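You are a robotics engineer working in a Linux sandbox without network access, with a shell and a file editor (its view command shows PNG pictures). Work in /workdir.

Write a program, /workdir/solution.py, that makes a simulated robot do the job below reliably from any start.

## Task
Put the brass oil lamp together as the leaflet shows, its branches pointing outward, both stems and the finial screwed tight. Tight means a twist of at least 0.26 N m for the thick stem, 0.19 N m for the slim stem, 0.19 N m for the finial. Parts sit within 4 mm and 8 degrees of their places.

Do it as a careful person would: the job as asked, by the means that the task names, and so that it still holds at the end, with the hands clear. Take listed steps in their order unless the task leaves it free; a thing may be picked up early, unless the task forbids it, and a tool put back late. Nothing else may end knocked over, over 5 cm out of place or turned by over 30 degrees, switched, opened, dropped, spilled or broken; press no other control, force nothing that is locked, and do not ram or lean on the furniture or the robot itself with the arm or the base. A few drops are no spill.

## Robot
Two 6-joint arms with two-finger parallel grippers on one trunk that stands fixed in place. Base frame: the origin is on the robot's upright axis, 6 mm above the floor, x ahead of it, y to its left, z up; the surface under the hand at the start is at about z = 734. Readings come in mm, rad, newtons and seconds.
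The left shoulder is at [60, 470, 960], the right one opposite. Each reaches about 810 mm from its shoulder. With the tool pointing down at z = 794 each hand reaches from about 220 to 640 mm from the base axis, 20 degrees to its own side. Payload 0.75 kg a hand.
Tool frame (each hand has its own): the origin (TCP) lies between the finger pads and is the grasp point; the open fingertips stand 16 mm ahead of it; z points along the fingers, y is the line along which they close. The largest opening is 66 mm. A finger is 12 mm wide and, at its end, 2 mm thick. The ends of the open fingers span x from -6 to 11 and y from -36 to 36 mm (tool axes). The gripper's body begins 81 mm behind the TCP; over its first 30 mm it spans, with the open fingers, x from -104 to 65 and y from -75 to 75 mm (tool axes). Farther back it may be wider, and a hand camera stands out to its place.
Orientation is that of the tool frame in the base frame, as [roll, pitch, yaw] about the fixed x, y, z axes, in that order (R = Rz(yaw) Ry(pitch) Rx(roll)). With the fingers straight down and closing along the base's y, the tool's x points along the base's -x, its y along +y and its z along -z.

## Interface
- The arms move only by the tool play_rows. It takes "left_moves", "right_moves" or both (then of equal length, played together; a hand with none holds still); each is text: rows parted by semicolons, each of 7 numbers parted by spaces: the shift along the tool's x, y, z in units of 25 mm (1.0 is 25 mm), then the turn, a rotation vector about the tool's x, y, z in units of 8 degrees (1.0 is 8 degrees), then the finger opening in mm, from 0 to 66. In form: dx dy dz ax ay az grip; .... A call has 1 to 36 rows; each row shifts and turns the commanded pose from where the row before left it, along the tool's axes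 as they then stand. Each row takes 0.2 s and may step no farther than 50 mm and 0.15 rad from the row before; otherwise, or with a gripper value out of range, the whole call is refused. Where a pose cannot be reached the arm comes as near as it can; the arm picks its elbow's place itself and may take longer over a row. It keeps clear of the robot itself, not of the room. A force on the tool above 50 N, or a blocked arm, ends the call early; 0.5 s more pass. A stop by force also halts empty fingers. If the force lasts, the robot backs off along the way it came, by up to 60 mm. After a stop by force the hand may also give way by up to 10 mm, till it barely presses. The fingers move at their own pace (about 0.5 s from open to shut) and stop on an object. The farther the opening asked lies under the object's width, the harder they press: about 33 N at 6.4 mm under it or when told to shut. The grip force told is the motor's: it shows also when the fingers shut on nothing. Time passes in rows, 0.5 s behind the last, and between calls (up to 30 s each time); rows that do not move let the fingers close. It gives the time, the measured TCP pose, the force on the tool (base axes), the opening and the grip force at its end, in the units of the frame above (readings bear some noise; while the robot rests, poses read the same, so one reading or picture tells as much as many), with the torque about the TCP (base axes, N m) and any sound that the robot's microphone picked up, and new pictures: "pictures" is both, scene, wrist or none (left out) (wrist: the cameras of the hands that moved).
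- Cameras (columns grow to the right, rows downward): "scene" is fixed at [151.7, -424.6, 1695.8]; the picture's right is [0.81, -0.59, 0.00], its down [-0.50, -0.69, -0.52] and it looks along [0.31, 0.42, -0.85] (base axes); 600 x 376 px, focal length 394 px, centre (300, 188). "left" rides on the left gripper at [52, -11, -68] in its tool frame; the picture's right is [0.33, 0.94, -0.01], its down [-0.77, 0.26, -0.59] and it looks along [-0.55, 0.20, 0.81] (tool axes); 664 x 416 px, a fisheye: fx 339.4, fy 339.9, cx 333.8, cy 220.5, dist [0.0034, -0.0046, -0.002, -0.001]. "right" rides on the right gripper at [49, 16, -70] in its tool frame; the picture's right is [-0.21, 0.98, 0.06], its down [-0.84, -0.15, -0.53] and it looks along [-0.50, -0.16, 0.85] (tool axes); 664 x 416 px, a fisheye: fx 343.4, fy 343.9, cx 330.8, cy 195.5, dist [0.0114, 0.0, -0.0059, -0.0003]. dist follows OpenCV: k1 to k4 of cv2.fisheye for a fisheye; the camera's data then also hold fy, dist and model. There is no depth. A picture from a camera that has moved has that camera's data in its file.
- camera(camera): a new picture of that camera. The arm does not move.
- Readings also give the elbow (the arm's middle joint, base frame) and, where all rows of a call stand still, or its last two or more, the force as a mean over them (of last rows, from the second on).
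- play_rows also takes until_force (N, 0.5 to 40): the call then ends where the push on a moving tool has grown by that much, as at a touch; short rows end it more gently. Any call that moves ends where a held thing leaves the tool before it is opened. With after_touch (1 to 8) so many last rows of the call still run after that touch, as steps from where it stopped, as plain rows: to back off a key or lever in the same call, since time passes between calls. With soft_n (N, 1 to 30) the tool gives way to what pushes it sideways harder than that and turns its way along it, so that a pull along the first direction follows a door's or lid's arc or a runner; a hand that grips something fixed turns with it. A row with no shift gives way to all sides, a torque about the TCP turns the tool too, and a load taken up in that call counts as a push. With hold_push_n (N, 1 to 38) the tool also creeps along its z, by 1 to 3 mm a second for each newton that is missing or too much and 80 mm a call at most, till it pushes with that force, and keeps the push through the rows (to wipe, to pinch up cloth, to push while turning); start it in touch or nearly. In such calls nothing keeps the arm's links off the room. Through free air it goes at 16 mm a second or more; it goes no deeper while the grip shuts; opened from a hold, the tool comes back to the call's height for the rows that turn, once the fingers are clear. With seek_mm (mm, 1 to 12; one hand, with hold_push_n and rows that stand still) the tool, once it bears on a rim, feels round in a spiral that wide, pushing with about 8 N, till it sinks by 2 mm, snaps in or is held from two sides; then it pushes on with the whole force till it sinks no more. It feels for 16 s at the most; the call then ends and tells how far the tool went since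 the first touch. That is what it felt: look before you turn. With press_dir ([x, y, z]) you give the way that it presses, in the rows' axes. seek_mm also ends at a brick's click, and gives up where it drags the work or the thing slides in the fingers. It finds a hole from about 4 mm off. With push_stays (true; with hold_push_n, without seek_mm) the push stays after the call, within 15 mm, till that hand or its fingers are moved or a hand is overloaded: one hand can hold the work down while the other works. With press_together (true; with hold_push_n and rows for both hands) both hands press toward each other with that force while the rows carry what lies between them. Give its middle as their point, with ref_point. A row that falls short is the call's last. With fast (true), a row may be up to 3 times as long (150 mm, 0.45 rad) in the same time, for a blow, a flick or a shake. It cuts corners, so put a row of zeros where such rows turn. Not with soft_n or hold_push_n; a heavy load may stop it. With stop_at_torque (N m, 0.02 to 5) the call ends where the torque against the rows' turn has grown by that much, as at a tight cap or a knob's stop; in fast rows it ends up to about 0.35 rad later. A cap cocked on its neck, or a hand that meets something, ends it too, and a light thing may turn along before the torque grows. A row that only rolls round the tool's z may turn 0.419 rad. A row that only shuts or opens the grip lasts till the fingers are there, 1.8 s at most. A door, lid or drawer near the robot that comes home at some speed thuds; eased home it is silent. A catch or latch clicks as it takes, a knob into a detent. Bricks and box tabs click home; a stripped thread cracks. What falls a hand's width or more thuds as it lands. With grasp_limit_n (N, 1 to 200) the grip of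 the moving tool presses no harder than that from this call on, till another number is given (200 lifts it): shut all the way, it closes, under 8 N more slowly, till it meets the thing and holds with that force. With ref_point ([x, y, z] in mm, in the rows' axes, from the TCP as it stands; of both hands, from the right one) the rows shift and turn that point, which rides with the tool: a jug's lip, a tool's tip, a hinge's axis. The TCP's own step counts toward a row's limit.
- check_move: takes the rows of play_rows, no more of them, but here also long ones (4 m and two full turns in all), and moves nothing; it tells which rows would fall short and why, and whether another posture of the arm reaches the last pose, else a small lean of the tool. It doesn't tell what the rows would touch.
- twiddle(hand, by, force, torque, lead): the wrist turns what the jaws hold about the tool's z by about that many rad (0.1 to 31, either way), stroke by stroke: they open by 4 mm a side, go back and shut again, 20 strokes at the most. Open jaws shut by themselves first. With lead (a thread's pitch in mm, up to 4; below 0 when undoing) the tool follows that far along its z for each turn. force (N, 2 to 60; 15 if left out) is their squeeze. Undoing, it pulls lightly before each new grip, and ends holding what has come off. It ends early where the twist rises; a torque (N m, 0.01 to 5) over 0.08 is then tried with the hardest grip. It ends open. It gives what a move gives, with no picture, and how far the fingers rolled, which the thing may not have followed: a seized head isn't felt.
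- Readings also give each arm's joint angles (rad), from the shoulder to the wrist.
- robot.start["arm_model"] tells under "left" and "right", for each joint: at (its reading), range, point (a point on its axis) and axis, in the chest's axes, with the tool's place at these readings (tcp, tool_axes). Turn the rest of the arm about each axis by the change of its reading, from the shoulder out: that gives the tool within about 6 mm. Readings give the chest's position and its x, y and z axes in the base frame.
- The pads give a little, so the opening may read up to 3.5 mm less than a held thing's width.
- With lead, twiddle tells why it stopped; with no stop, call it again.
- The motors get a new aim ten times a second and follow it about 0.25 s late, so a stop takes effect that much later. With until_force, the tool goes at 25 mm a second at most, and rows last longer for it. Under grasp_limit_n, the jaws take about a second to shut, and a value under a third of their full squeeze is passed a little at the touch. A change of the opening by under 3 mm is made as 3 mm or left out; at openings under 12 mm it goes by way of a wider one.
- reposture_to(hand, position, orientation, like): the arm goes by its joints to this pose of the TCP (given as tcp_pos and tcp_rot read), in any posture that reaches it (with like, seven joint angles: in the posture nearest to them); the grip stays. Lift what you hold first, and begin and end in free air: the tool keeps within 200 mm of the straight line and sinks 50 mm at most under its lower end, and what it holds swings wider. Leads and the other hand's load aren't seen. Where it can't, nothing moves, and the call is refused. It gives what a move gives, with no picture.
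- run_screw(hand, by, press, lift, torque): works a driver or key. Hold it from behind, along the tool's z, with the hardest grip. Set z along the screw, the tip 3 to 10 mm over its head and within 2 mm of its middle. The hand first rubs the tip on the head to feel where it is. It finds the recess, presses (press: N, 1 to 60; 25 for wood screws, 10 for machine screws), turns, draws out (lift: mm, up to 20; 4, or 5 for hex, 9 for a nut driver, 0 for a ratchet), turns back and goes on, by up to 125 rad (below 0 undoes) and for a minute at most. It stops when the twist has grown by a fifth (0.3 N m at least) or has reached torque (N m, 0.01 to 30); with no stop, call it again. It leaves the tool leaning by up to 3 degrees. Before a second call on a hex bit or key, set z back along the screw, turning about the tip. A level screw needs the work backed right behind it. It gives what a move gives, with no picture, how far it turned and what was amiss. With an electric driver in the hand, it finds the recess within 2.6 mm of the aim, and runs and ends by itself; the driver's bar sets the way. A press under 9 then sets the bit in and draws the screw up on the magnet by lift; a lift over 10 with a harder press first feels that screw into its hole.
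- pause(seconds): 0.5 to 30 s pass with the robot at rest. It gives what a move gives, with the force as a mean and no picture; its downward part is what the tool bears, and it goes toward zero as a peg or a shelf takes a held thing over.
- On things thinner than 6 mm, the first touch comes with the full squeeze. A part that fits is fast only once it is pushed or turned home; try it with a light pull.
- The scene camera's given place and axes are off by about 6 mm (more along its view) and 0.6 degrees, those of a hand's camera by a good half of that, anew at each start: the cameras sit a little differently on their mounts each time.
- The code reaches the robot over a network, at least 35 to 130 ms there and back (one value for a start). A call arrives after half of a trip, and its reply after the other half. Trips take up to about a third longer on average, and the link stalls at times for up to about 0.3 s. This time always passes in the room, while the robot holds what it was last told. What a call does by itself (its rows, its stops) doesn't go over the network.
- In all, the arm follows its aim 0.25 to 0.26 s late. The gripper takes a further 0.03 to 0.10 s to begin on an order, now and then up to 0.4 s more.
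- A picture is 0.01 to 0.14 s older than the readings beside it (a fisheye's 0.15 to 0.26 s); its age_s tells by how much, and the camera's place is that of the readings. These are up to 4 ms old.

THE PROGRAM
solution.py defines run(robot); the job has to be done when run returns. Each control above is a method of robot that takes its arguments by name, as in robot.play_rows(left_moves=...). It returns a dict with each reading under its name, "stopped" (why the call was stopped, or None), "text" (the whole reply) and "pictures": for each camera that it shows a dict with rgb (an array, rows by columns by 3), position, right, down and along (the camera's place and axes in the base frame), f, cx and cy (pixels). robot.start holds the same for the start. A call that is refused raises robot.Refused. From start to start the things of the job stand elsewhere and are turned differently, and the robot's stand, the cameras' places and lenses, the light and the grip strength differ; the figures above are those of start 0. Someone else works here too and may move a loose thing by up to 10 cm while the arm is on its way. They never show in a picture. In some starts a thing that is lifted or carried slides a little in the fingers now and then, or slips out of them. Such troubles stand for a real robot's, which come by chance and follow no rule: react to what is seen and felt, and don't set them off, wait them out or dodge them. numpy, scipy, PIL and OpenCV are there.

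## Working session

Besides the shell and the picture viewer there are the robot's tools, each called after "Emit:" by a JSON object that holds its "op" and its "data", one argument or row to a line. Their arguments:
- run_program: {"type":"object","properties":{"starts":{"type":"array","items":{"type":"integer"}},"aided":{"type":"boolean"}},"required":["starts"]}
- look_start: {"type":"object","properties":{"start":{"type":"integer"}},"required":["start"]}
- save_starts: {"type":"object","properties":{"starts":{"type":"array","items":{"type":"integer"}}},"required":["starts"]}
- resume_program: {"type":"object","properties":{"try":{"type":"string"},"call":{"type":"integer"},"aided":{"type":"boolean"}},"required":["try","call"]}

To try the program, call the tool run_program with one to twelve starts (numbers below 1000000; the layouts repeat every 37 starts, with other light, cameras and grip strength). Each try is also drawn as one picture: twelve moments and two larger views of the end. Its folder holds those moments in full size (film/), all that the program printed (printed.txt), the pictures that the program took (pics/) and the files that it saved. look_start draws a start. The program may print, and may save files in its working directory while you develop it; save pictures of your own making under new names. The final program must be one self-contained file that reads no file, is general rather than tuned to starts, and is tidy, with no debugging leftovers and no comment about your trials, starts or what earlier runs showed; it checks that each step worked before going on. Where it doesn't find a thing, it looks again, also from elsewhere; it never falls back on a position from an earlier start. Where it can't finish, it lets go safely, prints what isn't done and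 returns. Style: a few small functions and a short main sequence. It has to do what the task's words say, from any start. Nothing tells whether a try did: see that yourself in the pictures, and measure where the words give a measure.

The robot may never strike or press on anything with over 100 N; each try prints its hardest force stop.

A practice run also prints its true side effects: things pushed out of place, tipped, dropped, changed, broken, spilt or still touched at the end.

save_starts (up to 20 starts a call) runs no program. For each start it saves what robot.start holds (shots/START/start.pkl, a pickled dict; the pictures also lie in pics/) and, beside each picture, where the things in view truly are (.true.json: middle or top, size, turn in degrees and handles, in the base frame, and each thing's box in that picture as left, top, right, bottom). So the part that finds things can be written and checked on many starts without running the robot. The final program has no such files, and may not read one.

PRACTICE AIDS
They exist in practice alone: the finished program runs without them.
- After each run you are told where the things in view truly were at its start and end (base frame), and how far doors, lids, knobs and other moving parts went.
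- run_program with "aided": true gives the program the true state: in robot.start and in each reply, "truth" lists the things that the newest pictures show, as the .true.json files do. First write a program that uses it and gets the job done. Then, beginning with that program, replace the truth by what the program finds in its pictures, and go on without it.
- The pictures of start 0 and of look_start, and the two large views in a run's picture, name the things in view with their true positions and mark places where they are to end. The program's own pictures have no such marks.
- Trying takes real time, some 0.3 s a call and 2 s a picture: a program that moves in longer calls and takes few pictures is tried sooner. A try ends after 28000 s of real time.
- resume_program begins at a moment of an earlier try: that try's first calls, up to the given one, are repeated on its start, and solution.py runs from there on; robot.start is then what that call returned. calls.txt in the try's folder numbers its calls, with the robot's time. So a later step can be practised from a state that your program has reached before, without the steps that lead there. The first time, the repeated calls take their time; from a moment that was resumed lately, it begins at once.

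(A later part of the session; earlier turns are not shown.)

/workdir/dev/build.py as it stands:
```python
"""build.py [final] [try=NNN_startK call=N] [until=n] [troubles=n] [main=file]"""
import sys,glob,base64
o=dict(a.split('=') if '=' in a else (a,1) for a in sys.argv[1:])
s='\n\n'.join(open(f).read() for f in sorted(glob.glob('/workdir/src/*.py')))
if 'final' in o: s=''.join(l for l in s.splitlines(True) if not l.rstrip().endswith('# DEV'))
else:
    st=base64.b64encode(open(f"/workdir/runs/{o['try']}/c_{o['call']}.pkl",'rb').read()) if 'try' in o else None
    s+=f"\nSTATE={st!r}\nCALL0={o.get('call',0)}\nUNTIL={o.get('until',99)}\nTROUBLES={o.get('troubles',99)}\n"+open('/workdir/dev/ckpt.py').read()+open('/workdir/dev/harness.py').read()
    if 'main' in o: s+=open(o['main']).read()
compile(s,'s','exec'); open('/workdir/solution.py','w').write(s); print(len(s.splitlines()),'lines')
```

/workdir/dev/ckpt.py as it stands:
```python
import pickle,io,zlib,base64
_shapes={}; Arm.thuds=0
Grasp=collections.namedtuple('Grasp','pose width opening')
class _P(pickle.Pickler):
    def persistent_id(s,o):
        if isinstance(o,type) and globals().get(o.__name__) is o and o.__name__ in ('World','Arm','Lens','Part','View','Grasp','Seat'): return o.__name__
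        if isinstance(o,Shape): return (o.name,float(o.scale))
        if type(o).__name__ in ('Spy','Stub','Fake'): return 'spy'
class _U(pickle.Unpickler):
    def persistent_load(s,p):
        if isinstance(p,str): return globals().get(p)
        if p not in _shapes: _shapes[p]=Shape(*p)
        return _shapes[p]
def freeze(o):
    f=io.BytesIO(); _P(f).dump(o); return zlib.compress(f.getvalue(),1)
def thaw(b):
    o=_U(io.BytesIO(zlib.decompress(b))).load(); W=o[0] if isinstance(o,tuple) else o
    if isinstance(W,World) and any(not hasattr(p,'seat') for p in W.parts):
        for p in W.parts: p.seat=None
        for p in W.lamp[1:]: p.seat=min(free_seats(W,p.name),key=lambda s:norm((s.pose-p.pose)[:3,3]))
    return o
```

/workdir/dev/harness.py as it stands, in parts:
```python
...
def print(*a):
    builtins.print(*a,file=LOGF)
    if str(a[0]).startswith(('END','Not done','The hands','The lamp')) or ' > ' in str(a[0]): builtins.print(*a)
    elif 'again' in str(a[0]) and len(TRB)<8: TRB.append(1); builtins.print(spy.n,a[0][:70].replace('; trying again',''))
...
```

Emit:
{"op": "run_program", "data": {
  "starts": [57,58,59,60,61,62,63,65,67,68,69,70]
}}

```text
start 57: the program ran to its end; ended at 4009 s after 2119 calls; force stops 0; side effects: none; picture: runs/046_start57/film.png
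truly, at the start (base frame, mm): lamp foot middle [629.0, -132.0, 767.0], turned -145.0 degrees; drip dish middle [686.0, 347.0, 754.0], turned 86.0 degrees; lamp hub middle [474.0, 301.0, 760.0], turned 150.0 degrees; spouted oil dish middle [623.0, 195.0, 758.0], turned 152.0 degrees; lamp branch middle [488.0, -429.0, 766.0], turned 137.0 degrees; oil cup middle [397.0, -387.0, 764.0], turned 61.0 degrees; lamp branch middle [399.0, -466.0, 758.0], turned -120.0 degrees; oil cup middle [462.0, -334.0, 764.0], turned -56.0 degrees; lamp branch middle [498.0, -518.0, 766.0], turned 169.0 degrees; oil cup middle [568.0, -407.0, 764.0], turned -79.0 degrees; lamp branch middle [565.0, -345.0, 755.0], turned 16.0 degrees; oil cup middle [661.0, -552.0, 753.0], turned 5.0 degrees; thick stem middle [510.0, 204.0, 766.0], turned 91.0 degrees; slim stem middle [364.0, 356.0, 761.0], turned -33.0 degrees; finial middle [488.0, 139.0, 759.0], turned 66.0 degrees; stem board middle [525.0, 265.0, 747.0], turned -83.0 degrees
truly, at the end (base frame, mm): lamp foot middle [412.0, -116.0, 767.0], turned -164.0 degrees; drip dish middle [412.0, -116.0, 780.0], turned -9.0 degrees; lamp hub middle [412.0, -116.0, 854.0], turned -84.0 degrees; spouted oil dish middle [413.0, -114.0, 944.0], turned 161.0 degrees; lamp branch middle [418.0, -173.0, 865.0], turned -84.0 degrees; oil cup middle [319.0, -126.0, 889.0], turned -178.0 degrees; lamp branch middle [406.0, -60.0, 865.0], turned 96.0 degrees; oil cup middle [422.0, -209.0, 889.0], turned -17.0 degrees; lamp branch middle [469.0, -111.0, 865.0], turned 6.0 degrees; oil cup middle [402.0, -24.0, 889.0], turned 45.0 degrees; lamp branch middle [355.0, -122.0, 865.0], turned -174.0 degrees; oil cup middle [505.0, -107.0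, 889.0], turned 105.0 degrees; thick stem middle [412.0, -116.0, 832.0], turned -151.0 degrees; slim stem middle [412.0, -116.0, 914.0], turned -116.0 degrees; finial middle [412.0, -116.0, 980.0], turned 27.0 degrees; branch board middle [529.0, -392.0, 757.0], turned -87.0 degrees
428 stopped in row 6 (left hand): the held thing left the tool; the comman
955 stopped in row 3 (left hand): the held thing left the tool; the comman
1154 stopped in row 4 (right hand): the held thing left the tool; the comma
1307 the branch is not where it was
1877 the finial has shifted in the hand
The lamp is put together.
END 2119 4009.0 4147

start 58: the program ran to its end; ended at 501 s after 246 calls; force stops 0; side effects: none; picture: runs/046_start58/film.png
truly, at the start (base frame, mm): lamp foot middle [538.0, -50.0, 766.0], turned -34.0 degrees; drip dish middle [631.0, 365.0, 757.0], turned 134.0 degrees; lamp hub middle [482.0, 264.0, 759.0], turned -170.0 degrees; spouted oil dish middle [663.0, 223.0, 757.0], turned 143.0 degrees; lamp branch middle [309.0, -470.0, 752.0], turned -33.0 degrees; oil cup middle [299.0, -401.0, 763.0], turned 95.0 degrees; lamp branch middle [419.0, -354.0, 754.0], turned -162.0 degrees; oil cup middle [551.0, -328.0, 763.0], turned -25.0 degrees; lamp branch middle [364.0, -359.0, 754.0], turned -147.0 degrees; oil cup middle [486.0, -313.0, 763.0], turned -33.0 degrees; lamp branch middle [518.0, -483.0, 752.0], turned 129.0 degrees; oil cup middle [331.0, -278.0, 763.0], turned -62.0 degrees; thick stem middle [536.0, 368.0, 765.0], turned -28.0 degrees; slim stem middle [415.0, 375.0, 760.0], turned -77.0 degrees; finial middle [501.0, 197.0, 758.0], turned -128.0 degrees; branch board middle [440.0, -353.0, 756.0],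 turned -93.0 degrees
truly, at the end (base frame, mm): lamp foot middle [370.0, 44.0, 766.0], turned -71.0 degrees; drip dish middle [631.0, 365.0, 757.0], turned 134.0 degrees; lamp hub middle [482.0, 264.0, 759.0], turned -170.0 degrees; spouted oil dish middle [663.0, 223.0, 757.0], turned 143.0 degrees; lamp branch middle [309.0, -470.0, 752.0], turned -33.0 degrees; oil cup middle [299.0, -401.0, 763.0], turned 95.0 degrees; lamp branch middle [419.0, -354.0, 754.0], turned -162.0 degrees; oil cup middle [551.0, -328.0, 763.0], turned -25.0 degrees; lamp branch middle [364.0, -359.0, 754.0], turned -147.0 degrees; oil cup middle [486.0, -313.0, 763.0], turned -33.0 degrees; lamp branch middle [518.0, -483.0, 752.0], turned 129.0 degrees; oil cup middle [331.0, -278.0, 763.0], turned -62.0 degrees; thick stem middle [536.0, 368.0, 765.0], turned -28.0 degrees; slim stem middle [415.0, 375.0, 760.0], turned -77.0 degrees; finial middle [501.0, 197.0, 758.0], turned -128.0 degrees; branch board middle [440.0, -353.0, 756.0], turned -93.0 degrees
112 stopped in row 18 (left hand): the held thing left the tool; the comma
155 the drip dish could not be picked up where it lay
161 the drip dish could not be picked up where it lay
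168 the drip dish could not be picked up where it lay
175 the drip dish could not be picked up where it lay
182 the drip dish could not be picked up where it lay
189 the drip dish could not be picked up where it lay
196 the drip dish could not be picked up where it lay
Not done: drip dish, thick stem, hub, slim stem, branch, branch, branch, branch, cup, cup, cup, cup, spouted dish, finial
END 246 501.3 420

start 59: the program ran to its end; ended at 2570 s after 1484 calls; force stops 0; side effects: none; picture: runs/046_start59/film.png
truly, at the start (base frame, mm): lamp foot middle [573.0, -86.0, 773.0], turned 102.0 degrees; drip dish middle [675.0, 349.0, 759.0], turned 161.0 degrees; lamp hub middle [361.0, 340.0, 767.0], turned 175.0 degrees; spouted oil dish middle [579.0, 144.0, 764.0], turned 76.0 degrees; lamp branch middle [539.0, -464.0, 762.0], turned -97.0 degrees; oil cup middle [633.0, -528.0, 760.0], turned -124.0 degrees; lamp branch middle [463.0, -441.0, 762.0], turned -137.0 degrees; oil cup middle [483.0, -353.0, 770.0], turned 159.0 degrees; lamp branch middle [477.0, -526.0, 765.0], turned -23.0 degrees; oil cup middle [371.0, -331.0, 770.0], turned -143.0 degrees; lamp branch middle [339.0, -511.0, 765.0], turned -87.0 degrees; oil cup middle [617.0, -381.0, 770.0], turned -97.0 degrees; thick stem middle [374.0, 160.0, 772.0], turned -179.0 degrees; slim stem middle [561.0, 427.0, 757.0], turned -128.0 degrees; finial middle [428.0, 112.0, 766.0], turned 9.0 degrees; stem board middle [497.0, 228.0, 754.0], turned -92.0 degrees
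truly, at the end (base frame, mm): lamp foot middle [395.0, -98.0, 773.0], turned -9.0 degrees; drip dish middle [395.0, -98.0, 785.0], turned 4.0 degrees; lamp hub middle [394.0, -98.0, 855.0], turned 91.0 degrees; spouted oil dish middle [397.0, -100.0, 939.0], turned 53.0 degrees; lamp branch middle [393.0, -45.0, 864.0], turned 91.0 degrees; oil cup middle [482.0, -96.0, 887.0], turned -42.0 degrees; lamp branch middle [448.0, -97.0, 864.0], turned 1.0 degrees; oil cup middle [397.0, -186.0, 887.0], turned -17.0 degrees; lamp branch middle [396.0, -152.0, 864.0], turned -89.0 degrees; oil cup middle [307.0, -101.0, 887.0], turned 170.0 degrees; lamp branch middle [341.0, -100.0, 864.0], turned -179.0 degrees; oil cup middle [392.0, -11.0, 887.0], turned -60.0 degrees; thick stem middle [395.0, -98.0, 833.0], turned 24.0 degrees; slim stem middle [395.0, -98.0, 911.0], turned -144.0 degrees; finial middle [395.0, -98.0, 972.0], turned 87.0 degrees; branch board middle [477.0, -396.0, 763.0], turned -95.0 degrees
The lamp is put together.
END 1484 2570.2 3092

start 60: the program ran to its end; ended at 2471 s after 1438 calls; force stops 0; side effects: none; picture: runs/046_start60/film.png
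truly, at the start (base frame, mm): lamp foot middle [413.0, -139.0, 767.0], turned 51.0 degrees; drip dish middle [484.0, 282.0, 758.0], turned -167.0 degrees; lamp hub middle [348.0, 159.0, 760.0], turned -46.0 degrees; spouted oil dish middle [630.0, 241.0, 758.0], turned -141.0 degrees; lamp branch middle [430.0, -558.0, 762.0], turned 20.0 degrees; oil cup middle [325.0, -386.0, 764.0], turned 73.0 degrees; lamp branch middle [537.0, -412.0, 755.0], turned -41.0 degrees; oil cup middle [414.0, -403.0, 764.0], turned -86.0 degrees; lamp branch middle [319.0, -475.0, 759.0], turned -123.0 degrees; oil cup middle [489.0, -363.0, 764.0], turned -30.0 degrees; lamp branch middle [568.0, -555.0, 762.0], turned 46.0 degrees; oil cup middle [580.0, -365.0, 764.0], turned 54.0 degrees; thick stem middle [516.0, 142.0, 766.0], turned -42.0 degrees; slim stem middle [368.0, 253.0, 761.0], turned -120.0 degrees; finial middle [530.0, 82.0, 759.0], turned -83.0 degrees; branch board middle [456.0, -420.0, 757.0], turned -95.0 degrees
truly, at the end (base frame, mm): lamp foot middle [377.0, -83.0, 767.0], turned 49.0 degrees; drip dish middle [377.0, -82.0, 779.0], turned -146.0 degrees; lamp hub middle [377.0, -83.0, 854.0], turned 6.0 degrees; spouted oil dish middle [379.0, -83.0, 943.0], turned 107.0 degrees; lamp branch middle [382.0, -139.0, 864.0], turned -84.0 degrees; oil cup middle [469.0, -73.0, 889.0], turned -150.0 degrees; lamp branch middle [371.0, -26.0, 864.0], turned 96.0 degrees; oil cup middle [285.0, -91.0, 889.0], turned -97.0 degrees; lamp branch middle [433.0, -77.0, 864.0], turned 6.0 degrees; oil cup middle [386.0, -175.0, 889.0], turned -173.0 degrees; lamp branch middle [320.0, -88.0, 864.0], turned -174.0 degrees; oil cup middle [367.0, 9.0, 889.0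], turned 167.0 degrees; thick stem middle [377.0, -83.0, 831.0], turned -76.0 degrees; slim stem middle [377.0, -83.0, 913.0], turned 128.0 degrees; finial middle [377.0, -83.0, 979.0], turned -146.0 degrees; branch board middle [461.0, -415.0, 757.0], turned -96.0 degrees
412 the slim stem is not where it was
The lamp is put together.
END 1438 2471.4 3045

start 61: the simulator could not run this start; take another

start 62: the program ran to its end; ended at 2452 s after 1415 calls; force stops 0; side effects: none; picture: runs/046_start62/film.png
truly, at the start (base frame, mm): lamp foot middle [528.0, -119.0, 773.0], turned 33.0 degrees; drip dish middle [612.0, 263.0, 762.0], turned -78.0 degrees; lamp hub middle [377.0, 314.0, 765.0], turned 104.0 degrees; spouted oil dish middle [593.0, 123.0, 762.0], turned 82.0 degrees; lamp branch middle [366.0, -555.0, 767.0], turned 24.0 degrees; oil cup middle [259.0, -573.0, 757.0], turned -28.0 degrees; lamp branch middle [573.0, -517.0, 756.0], turned 150.0 degrees; oil cup middle [270.0, -426.0, 769.0], turned 60.0 degrees; lamp branch middle [340.0, -336.0, 759.0], turned -179.0 degrees; oil cup middle [446.0, -441.0, 769.0], turned -61.0 degrees; lamp branch middle [539.0, -558.0, 767.0], turned -167.0 degrees; oil cup middle [345.0, -400.0, 769.0], turned 57.0 degrees; thick stem middle [448.0, 266.0, 772.0], turned -93.0 degrees; slim stem middle [473.0, 198.0, 766.0], turned 86.0 degrees; finial middle [448.0, 90.0, 764.0], turned -92.0 degrees; branch board middle [420.0, -420.0, 761.0], turned -98.0 degrees
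truly, at the end (base frame, mm): lamp foot middle [340.0, -58.0, 773.0], turned 20.0 degrees; drip dish middle [340.0, -57.0, 786.0], turned -123.0 degrees; lamp hub middle [340.0, -57.0, 867.0], turned -82.0 degrees; spouted oil dish middle [340.0, -61.0, 963.0], turned 6.0 degrees; lamp branch middle [349.0, -118.0, 877.0], turned -82.0 degrees; oil cup middle [326.0, 42.0, 904.0], turned 142.0 degrees; lamp branch middle [401.0, -48.0, 877.0], turned 8.0 degrees; oil cup middle [439.0, -42.0, 904.0], turned -157.0 degrees; lamp branch middle [331.0, 4.0, 877.0], turned 98.0 degrees; oil cup middle [354.0, -156.0, 904.0], turned -83.0 degrees; lamp branch middle [279.0, -66.0, 877.0], turned -172.0 degrees; oil cup middle [241.0, -72.0, 904.0], turned 24.0 degrees; thick stem middle [340.0, -58.0, 842.0], turned 135.0 degrees; slim stem middle [340.0, -58.0, 931.0], turned 121.0 degrees; finial middle [340.0, -58.0, 1002.0], turned -93.0 degrees; branch board middle [420.0, -420.0, 761.0], turned -98.0 degrees
The lamp is put together.
END 1415 2452.1 2970

start 63: the program ran to its end; ended at 2479 s after 1427 calls; force stops 0; side effects: none; picture: runs/046_start63/film.png
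truly, at the start (base frame, mm): lamp foot middle [457.0, 58.0, 762.0], turned 65.0 degrees; drip dish middle [629.0, 382.0, 753.0], turned 166.0 degrees; lamp hub middle [500.0, 352.0, 755.0], turned 96.0 degrees; spouted oil dish middle [602.0, 238.0, 753.0], turned -139.0 degrees; lamp branch middle [344.0, -342.0, 749.0], turned -35.0 degrees; oil cup middle [364.0, -434.0, 749.0], turned -149.0 degrees; lamp branch middle [448.0, -272.0, 750.0], turned 89.0 degrees; oil cup middle [573.0, -308.0, 759.0], turned 175.0 degrees; lamp branch middle [397.0, -265.0, 750.0], turned 152.0 degrees; oil cup middle [548.0, -375.0, 759.0], turned 127.0 degrees; lamp branch middle [622.0, -400.0, 757.0], turned 122.0 degrees; oil cup middle [547.0, -244.0, 759.0], turned -167.0 degrees; thick stem middle [462.0, 435.0, 761.0], turned 46.0 degrees; slim stem middle [375.0, 418.0, 748.0], turned -138.0 degrees; finial middle [405.0, 245.0, 757.0], turned 133.0 degrees; stem board middle [526.0, 327.0, 743.0], turned -100.0 degrees
truly, at the end (base frame, mm): lamp foot middle [380.0, 96.0, 762.0], turned 32.0 degrees; drip dish middle [380.0, 96.0, 774.0], turned 54.0 degrees; lamp hub middle [381.0, 96.0, 846.0], turned -17.0 degrees; spouted oil dish middle [381.0, 98.0, 932.0], turned 152.0 degrees; lamp branch middle [433.0, 79.0, 855.0], turned -17.0 degrees; oil cup middle [407.0, 181.0, 879.0], turned 93.0 degrees; lamp branch middle [328.0, 112.0, 855.0], turned 163.0 degrees; oil cup middle [466.0, 69.0, 879.0], turned -75.0 degrees; lamp branch middle [397.0, 148.0, 855.0], turned 73.0 degrees; oil cup middle [354.0, 10.0, 879.0], turned -46.0 degrees; lamp branch middle [364.0, 43.0, 855.0], turned -107.0 degrees; oil cup middle [295.0, 122.0, 879.0], turned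 -50.0 degrees; thick stem middle [380.0, 96.0, 824.0], turned -12.0 degrees; slim stem middle [380.0, 96.0, 903.0], turned -7.0 degrees; finial middle [380.0, 96.0, 966.0], turned 0.0 degrees; branch board middle [483.0, -295.0, 752.0], turned -93.0 degrees
670 the branch has shifted in the hand
The lamp is put together.
END 1427 2478.5 2992

start 65: the program ran to its end; ended at 2489 s after 1459 calls; force stops 0; side effects: none; picture: runs/046_start65/film.png
truly, at the start (base frame, mm): lamp foot middle [579.0, -123.0, 777.0], turned 106.0 degrees; drip dish middle [688.0, 316.0, 766.0], turned -74.0 degrees; lamp hub middle [517.0, 341.0, 769.0], turned -44.0 degrees; spouted oil dish middle [628.0, 117.0, 766.0], turned -59.0 degrees; lamp branch middle [488.0, -281.0, 763.0], turned -75.0 degrees; oil cup middle [498.0, -550.0, 761.0], turned -9.0 degrees; lamp branch middle [620.0, -534.0, 767.0], turned -97.0 degrees; oil cup middle [409.0, -490.0, 773.0], turned -132.0 degrees; lamp branch middle [567.0, -404.0, 763.0], turned -93.0 degrees; oil cup middle [641.0, -361.0, 773.0], turned 80.0 degrees; lamp branch middle [468.0, -429.0, 775.0], turned 10.0 degrees; oil cup middle [352.0, -270.0, 773.0], turned -129.0 degrees; thick stem middle [388.0, 292.0, 776.0], turned 9.0 degrees; slim stem middle [461.0, 221.0, 770.0], turned -166.0 degrees; finial middle [365.0, 143.0, 768.0], turned 1.0 degrees; branch board middle [495.0, -369.0, 765.0], turned -94.0 degrees
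truly, at the end (base frame, mm): lamp foot middle [387.0, -87.0, 777.0], turned 95.0 degrees; drip dish middle [388.0, -86.0, 790.0], turned -121.0 degrees; lamp hub middle [387.0, -87.0, 871.0], turned -176.0 degrees; spouted oil dish middle [386.0, -86.0, 968.0], turned -122.0 degrees; lamp branch middle [382.0, -26.0, 882.0], turned 94.0 degrees; oil cup middle [379.0, 12.0, 908.0], turned -155.0 degrees; lamp branch middle [325.0, -92.0, 882.0], turned -176.0 degrees; oil cup middle [286.0, -95.0, 908.0], turned -118.0 degrees; lamp branch middle [448.0, -82.0, 882.0], turned 4.0 degrees; oil cup middle [487.0, -79.0, 908.0], turned 96.0 degrees; lamp branch middle [391.0, -149.0, 882.0], turned -86.0 degrees; oil cup middle [394.0, -188.0, 908.0], turned 172.0 degrees; thick stem middle [387.0, -87.0, 846.0], turned 30.0 degrees; slim stem middle [387.0, -87.0, 935.0], turned 102.0 degrees; finial middle [387.0, -87.0, 1006.0], turned -58.0 degrees; branch board middle [494.0, -369.0, 765.0], turned -94.0 degrees
773 the branch has shifted in the hand
The lamp is put together.
END 1459 2489.4 2929

start 67: the program ran to its end; ended at 2367 s after 1401 calls; force stops 0; side effects: none; picture: runs/046_start67/film.png
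truly, at the start (base frame, mm): lamp foot middle [511.0, 6.0, 771.0], turned -66.0 degrees; drip dish middle [597.0, 406.0, 761.0], turned -66.0 degrees; lamp hub middle [415.0, 432.0, 764.0], turned 62.0 degrees; spouted oil dish middle [575.0, 249.0, 761.0], turned -119.0 degrees; lamp branch middle [438.0, -282.0, 758.0], turned -8.0 degrees; oil cup middle [324.0, -358.0, 767.0], turned -125.0 degrees; lamp branch middle [408.0, -351.0, 758.0], turned 5.0 degrees; oil cup middle [365.0, -209.0, 767.0], turned -100.0 degrees; lamp branch middle [519.0, -430.0, 753.0], turned 76.0 degrees; oil cup middle [363.0, -439.0, 756.0], turned -88.0 degrees; lamp branch middle [582.0, -343.0, 757.0], turned -160.0 degrees; oil cup middle [546.0, -249.0, 767.0], turned 115.0 degrees; thick stem middle [336.0, 470.0, 758.0], turned -52.0 degrees; slim stem middle [396.0, 352.0, 765.0], turned -149.0 degrees; finial middle [374.0, 214.0, 763.0], turned 159.0 degrees; branch board middle [458.0, -281.0, 760.0], turned -90.0 degrees
truly, at the end (base frame, mm): lamp foot middle [344.0, 57.0, 771.0], turned -76.0 degrees; drip dish middle [343.0, 57.0, 783.0], turned 112.0 degrees; lamp hub middle [344.0, 57.0, 858.0], turned 79.0 degrees; spouted oil dish middle [346.0, 57.0, 948.0], turned 76.0 degrees; lamp branch middle [355.0, 113.0, 868.0], turned 79.0 degrees; oil cup middle [436.0, 40.0, 893.0], turned -11.0 degrees; lamp branch middle [400.0, 47.0, 868.0], turned -11.0 degrees; oil cup middle [326.0, -34.0, 893.0], turned 161.0 degrees; lamp branch middle [288.0, 68.0, 868.0], turned 169.0 degrees; oil cup middle [362.0, 149.0, 893.0], turned 21.0 degrees; lamp branch middle [333.0, 1.0, 868.0], turned -101.0 degrees; oil cup middle [252.0, 75.0, 893.0], turned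 -105.0 degrees; thick stem middle [344.0, 57.0, 835.0], turned -80.0 degrees; slim stem middle [344.0, 57.0, 917.0], turned -69.0 degrees; finial middle [344.0, 57.0, 983.0], turned -96.0 degrees; stem board middle [489.0, 335.0, 751.0], turned -82.0 degrees
The lamp is put together.
END 1401 2367.0 2839

start 68: the program ran to its end; ended at 2552 s after 1475 calls; force stops 0; side effects: none; picture: runs/046_start68/film.png
truly, at the start (base frame, mm): lamp foot middle [530.0, -60.0, 776.0], turned 65.0 degrees; drip dish middle [518.0, 338.0, 766.0], turned -152.0 degrees; lamp hub middle [638.0, 296.0, 766.0], turned 92.0 degrees; spouted oil dish middle [314.0, 173.0, 766.0], turned -45.0 degrees; lamp branch middle [386.0, -474.0, 761.0], turned 57.0 degrees; oil cup middle [539.0, -489.0, 772.0], turned 179.0 degrees; lamp branch middle [568.0, -288.0, 763.0], turned 112.0 degrees; oil cup middle [384.0, -367.0, 772.0], turned 120.0 degrees; lamp branch middle [562.0, -379.0, 774.0], turned 84.0 degrees; oil cup middle [505.0, -283.0, 772.0], turned -122.0 degrees; lamp branch middle [705.0, -380.0, 758.0], turned 133.0 degrees; oil cup middle [674.0, -317.0, 772.0], turned -150.0 degrees; thick stem middle [365.0, 279.0, 775.0], turned 101.0 degrees; slim stem middle [517.0, 243.0, 770.0], turned -99.0 degrees; finial middle [423.0, 124.0, 767.0], turned -95.0 degrees; stem board middle [467.0, 232.0, 754.0], turned -92.0 degrees
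truly, at the end (base frame, mm): lamp foot middle [408.0, -113.0, 776.0], turned -2.0 degrees; drip dish middle [408.0, -112.0, 789.0], turned -131.0 degrees; lamp hub middle [408.0, -113.0, 869.0], turned 5.0 degrees; spouted oil dish middle [406.0, -116.0, 966.0], turned -28.0 degrees; lamp branch middle [402.0, -52.0, 880.0], turned 95.0 degrees; oil cup middle [417.0, -213.0, 907.0], turned 106.0 degrees; lamp branch middle [413.0, -174.0, 880.0], turned -85.0 degrees; oil cup middle [399.0, -13.0, 907.0], turned -76.0 degrees; lamp branch middle [347.0, -119.0, 880.0], turned -175.0 degrees; lamp branch middle [469.0, -107.0, 880.0], turned 5.0 degrees; oil cup middle [507.0, -104.0, 907.0], turned -122.0 degrees; thick stem middle [408.0, -113.0, 845.0], turned 83.0 degrees; slim stem middle [408.0, -113.0, 933.0], turned 44.0 degrees; finial middle [408.0, -113.0, 1004.0], turned 53.0 degrees; branch board middle [535.0, -359.0, 765.0], turned -87.0 degrees; towel middle [635.0, 563.0, 766.0], its own corners [[586.0, 665.0, 745.0], [602.0, 533.0, 744.0], [710.0, 515.0, 744.0], [696.0, 667.0, 753.0]], 19% lying open
The lamp is put together.
END 1475 2551.5 2956

start 69: the program ran to its end; ended at 2556 s after 1472 calls; force stops 0; side effects: none; picture: runs/046_start69/film.png
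truly, at the start (base frame, mm): lamp foot middle [531.0, 12.0, 771.0], turned -36.0 degrees; drip dish middle [626.0, 379.0, 762.0], turned 145.0 degrees; lamp hub middle [408.0, 255.0, 759.0], turned -167.0 degrees; spouted oil dish middle [695.0, 223.0, 762.0], turned 37.0 degrees; lamp branch middle [370.0, -450.0, 766.0], turned -64.0 degrees; oil cup middle [471.0, -265.0, 768.0], turned -42.0 degrees; lamp branch middle [508.0, -441.0, 759.0], turned 106.0 degrees; oil cup middle [602.0, -495.0, 756.0], turned 7.0 degrees; lamp branch middle [547.0, -432.0, 777.0], turned 101.0 degrees; oil cup middle [522.0, -302.0, 768.0], turned 61.0 degrees; lamp branch middle [652.0, -414.0, 766.0], turned 132.0 degrees; oil cup middle [623.0, -323.0, 768.0], turned -124.0 degrees; thick stem middle [477.0, 378.0, 770.0], turned 42.0 degrees; slim stem middle [584.0, 244.0, 765.0], turned -139.0 degrees; finial middle [570.0, 182.0, 763.0], turned 56.0 degrees; branch board middle [514.0, -355.0, 761.0], turned -88.0 degrees
truly, at the end (base frame, mm): lamp foot middle [426.0, -127.0, 771.0], turned -25.0 degrees; drip dish middle [427.0, -126.0, 783.0], turned 157.0 degrees; lamp hub middle [426.0, -128.0, 854.0], turned -99.0 degrees; spouted oil dish middle [427.0, -129.0, 940.0], turned 48.0 degrees; lamp branch middle [418.0, -182.0, 864.0], turned -99.0 degrees; oil cup middle [413.0, -216.0, 888.0], turned 156.0 degrees; lamp branch middle [435.0, -74.0, 864.0], turned 81.0 degrees; oil cup middle [515.0, -141.0, 888.0], turned -56.0 degrees; lamp branch middle [372.0, -119.0, 864.0], turned 171.0 degrees; oil cup middle [338.0, -114.0, 888.0], turned 125.0 degrees; lamp branch middle [480.0, -136.0, 864.0], turned -9.0 degrees; oil cup middle [440.0, -39.0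, 888.0], turned -75.0 degrees; thick stem middle [426.0, -127.0, 833.0], turned -104.0 degrees; slim stem middle [426.0, -127.0, 911.0], turned -115.0 degrees; finial middle [426.0, -127.0, 974.0], turned -147.0 degrees; branch board middle [513.0, -356.0, 761.0], turned -89.0 degrees
The lamp is put together.
END 1472 2556.3 3082

start 70: the program ran to its end; ended at 2484 s after 1497 calls; force stops 0; side effects: none; picture: runs/046_start70/film.png
truly, at the start (base frame, mm): lamp foot middle [572.0, -14.0, 762.0], turned 24.0 degrees; drip dish middle [468.0, -253.0, 753.0], turned -74.0 degrees; lamp hub middle [464.0, -385.0, 756.0], turned -166.0 degrees; spouted oil dish middle [652.0, 277.0, 748.0], turned 7.0 degrees; lamp branch middle [368.0, -403.0, 750.0], turned 68.0 degrees; oil cup middle [347.0, 354.0, 759.0], turned 59.0 degrees; lamp branch middle [455.0, 323.0, 750.0], turned -31.0 degrees; oil cup middle [479.0, 377.0, 759.0], turned -32.0 degrees; lamp branch middle [542.0, 283.0, 750.0], turned 140.0 degrees; oil cup middle [589.0, -482.0, 747.0], turned 88.0 degrees; lamp branch middle [531.0, 237.0, 761.0], turned -178.0 degrees; oil cup middle [601.0, 327.0, 759.0], turned 52.0 degrees; thick stem middle [593.0, -215.0, 762.0], turned 150.0 degrees; slim stem middle [308.0, 294.0, 745.0], turned -168.0 degrees; finial middle [615.0, 180.0, 743.0], turned 118.0 degrees; branch board middle [476.0, 305.0, 752.0], turned -80.0 degrees
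truly, at the end (base frame, mm): lamp foot middle [368.0, 80.0, 762.0], turned -147.0 degrees; drip dish middle [367.0, 80.0, 775.0], turned 81.0 degrees; lamp hub middle [368.0, 79.0, 848.0], turned -116.0 degrees; spouted oil dish middle [366.0, 81.0, 936.0], turned -116.0 degrees; lamp branch middle [317.0, 104.0, 858.0], turned 154.0 degrees; oil cup middle [286.0, 119.0, 882.0], turned 11.0 degrees; lamp branch middle [418.0, 55.0, 858.0], turned -26.0 degrees; oil cup middle [407.0, 162.0, 882.0], turned -74.0 degrees; lamp branch middle [343.0, 29.0, 858.0], turned -116.0 degrees; oil cup middle [328.0, -3.0, 882.0], turned -73.0 degrees; lamp branch middle [392.0, 130.0, 858.0], turned 64.0 degrees; oil cup middle [451.0, 39.0, 882.0], turned 43.0 degrees; thick stem middle [368.0, 80.0, 826.0], turned 176.0 degrees; slim stem middle [368.0, 80.0, 907.0], turned 11.0 degrees; finial middle [368.0, 80.0, 971.0], turned -76.0 degrees; stem board middle [477.0, -349.0, 743.0], turned -84.0 degrees
The lamp is put together.
END 1497 2484.3 3003
```

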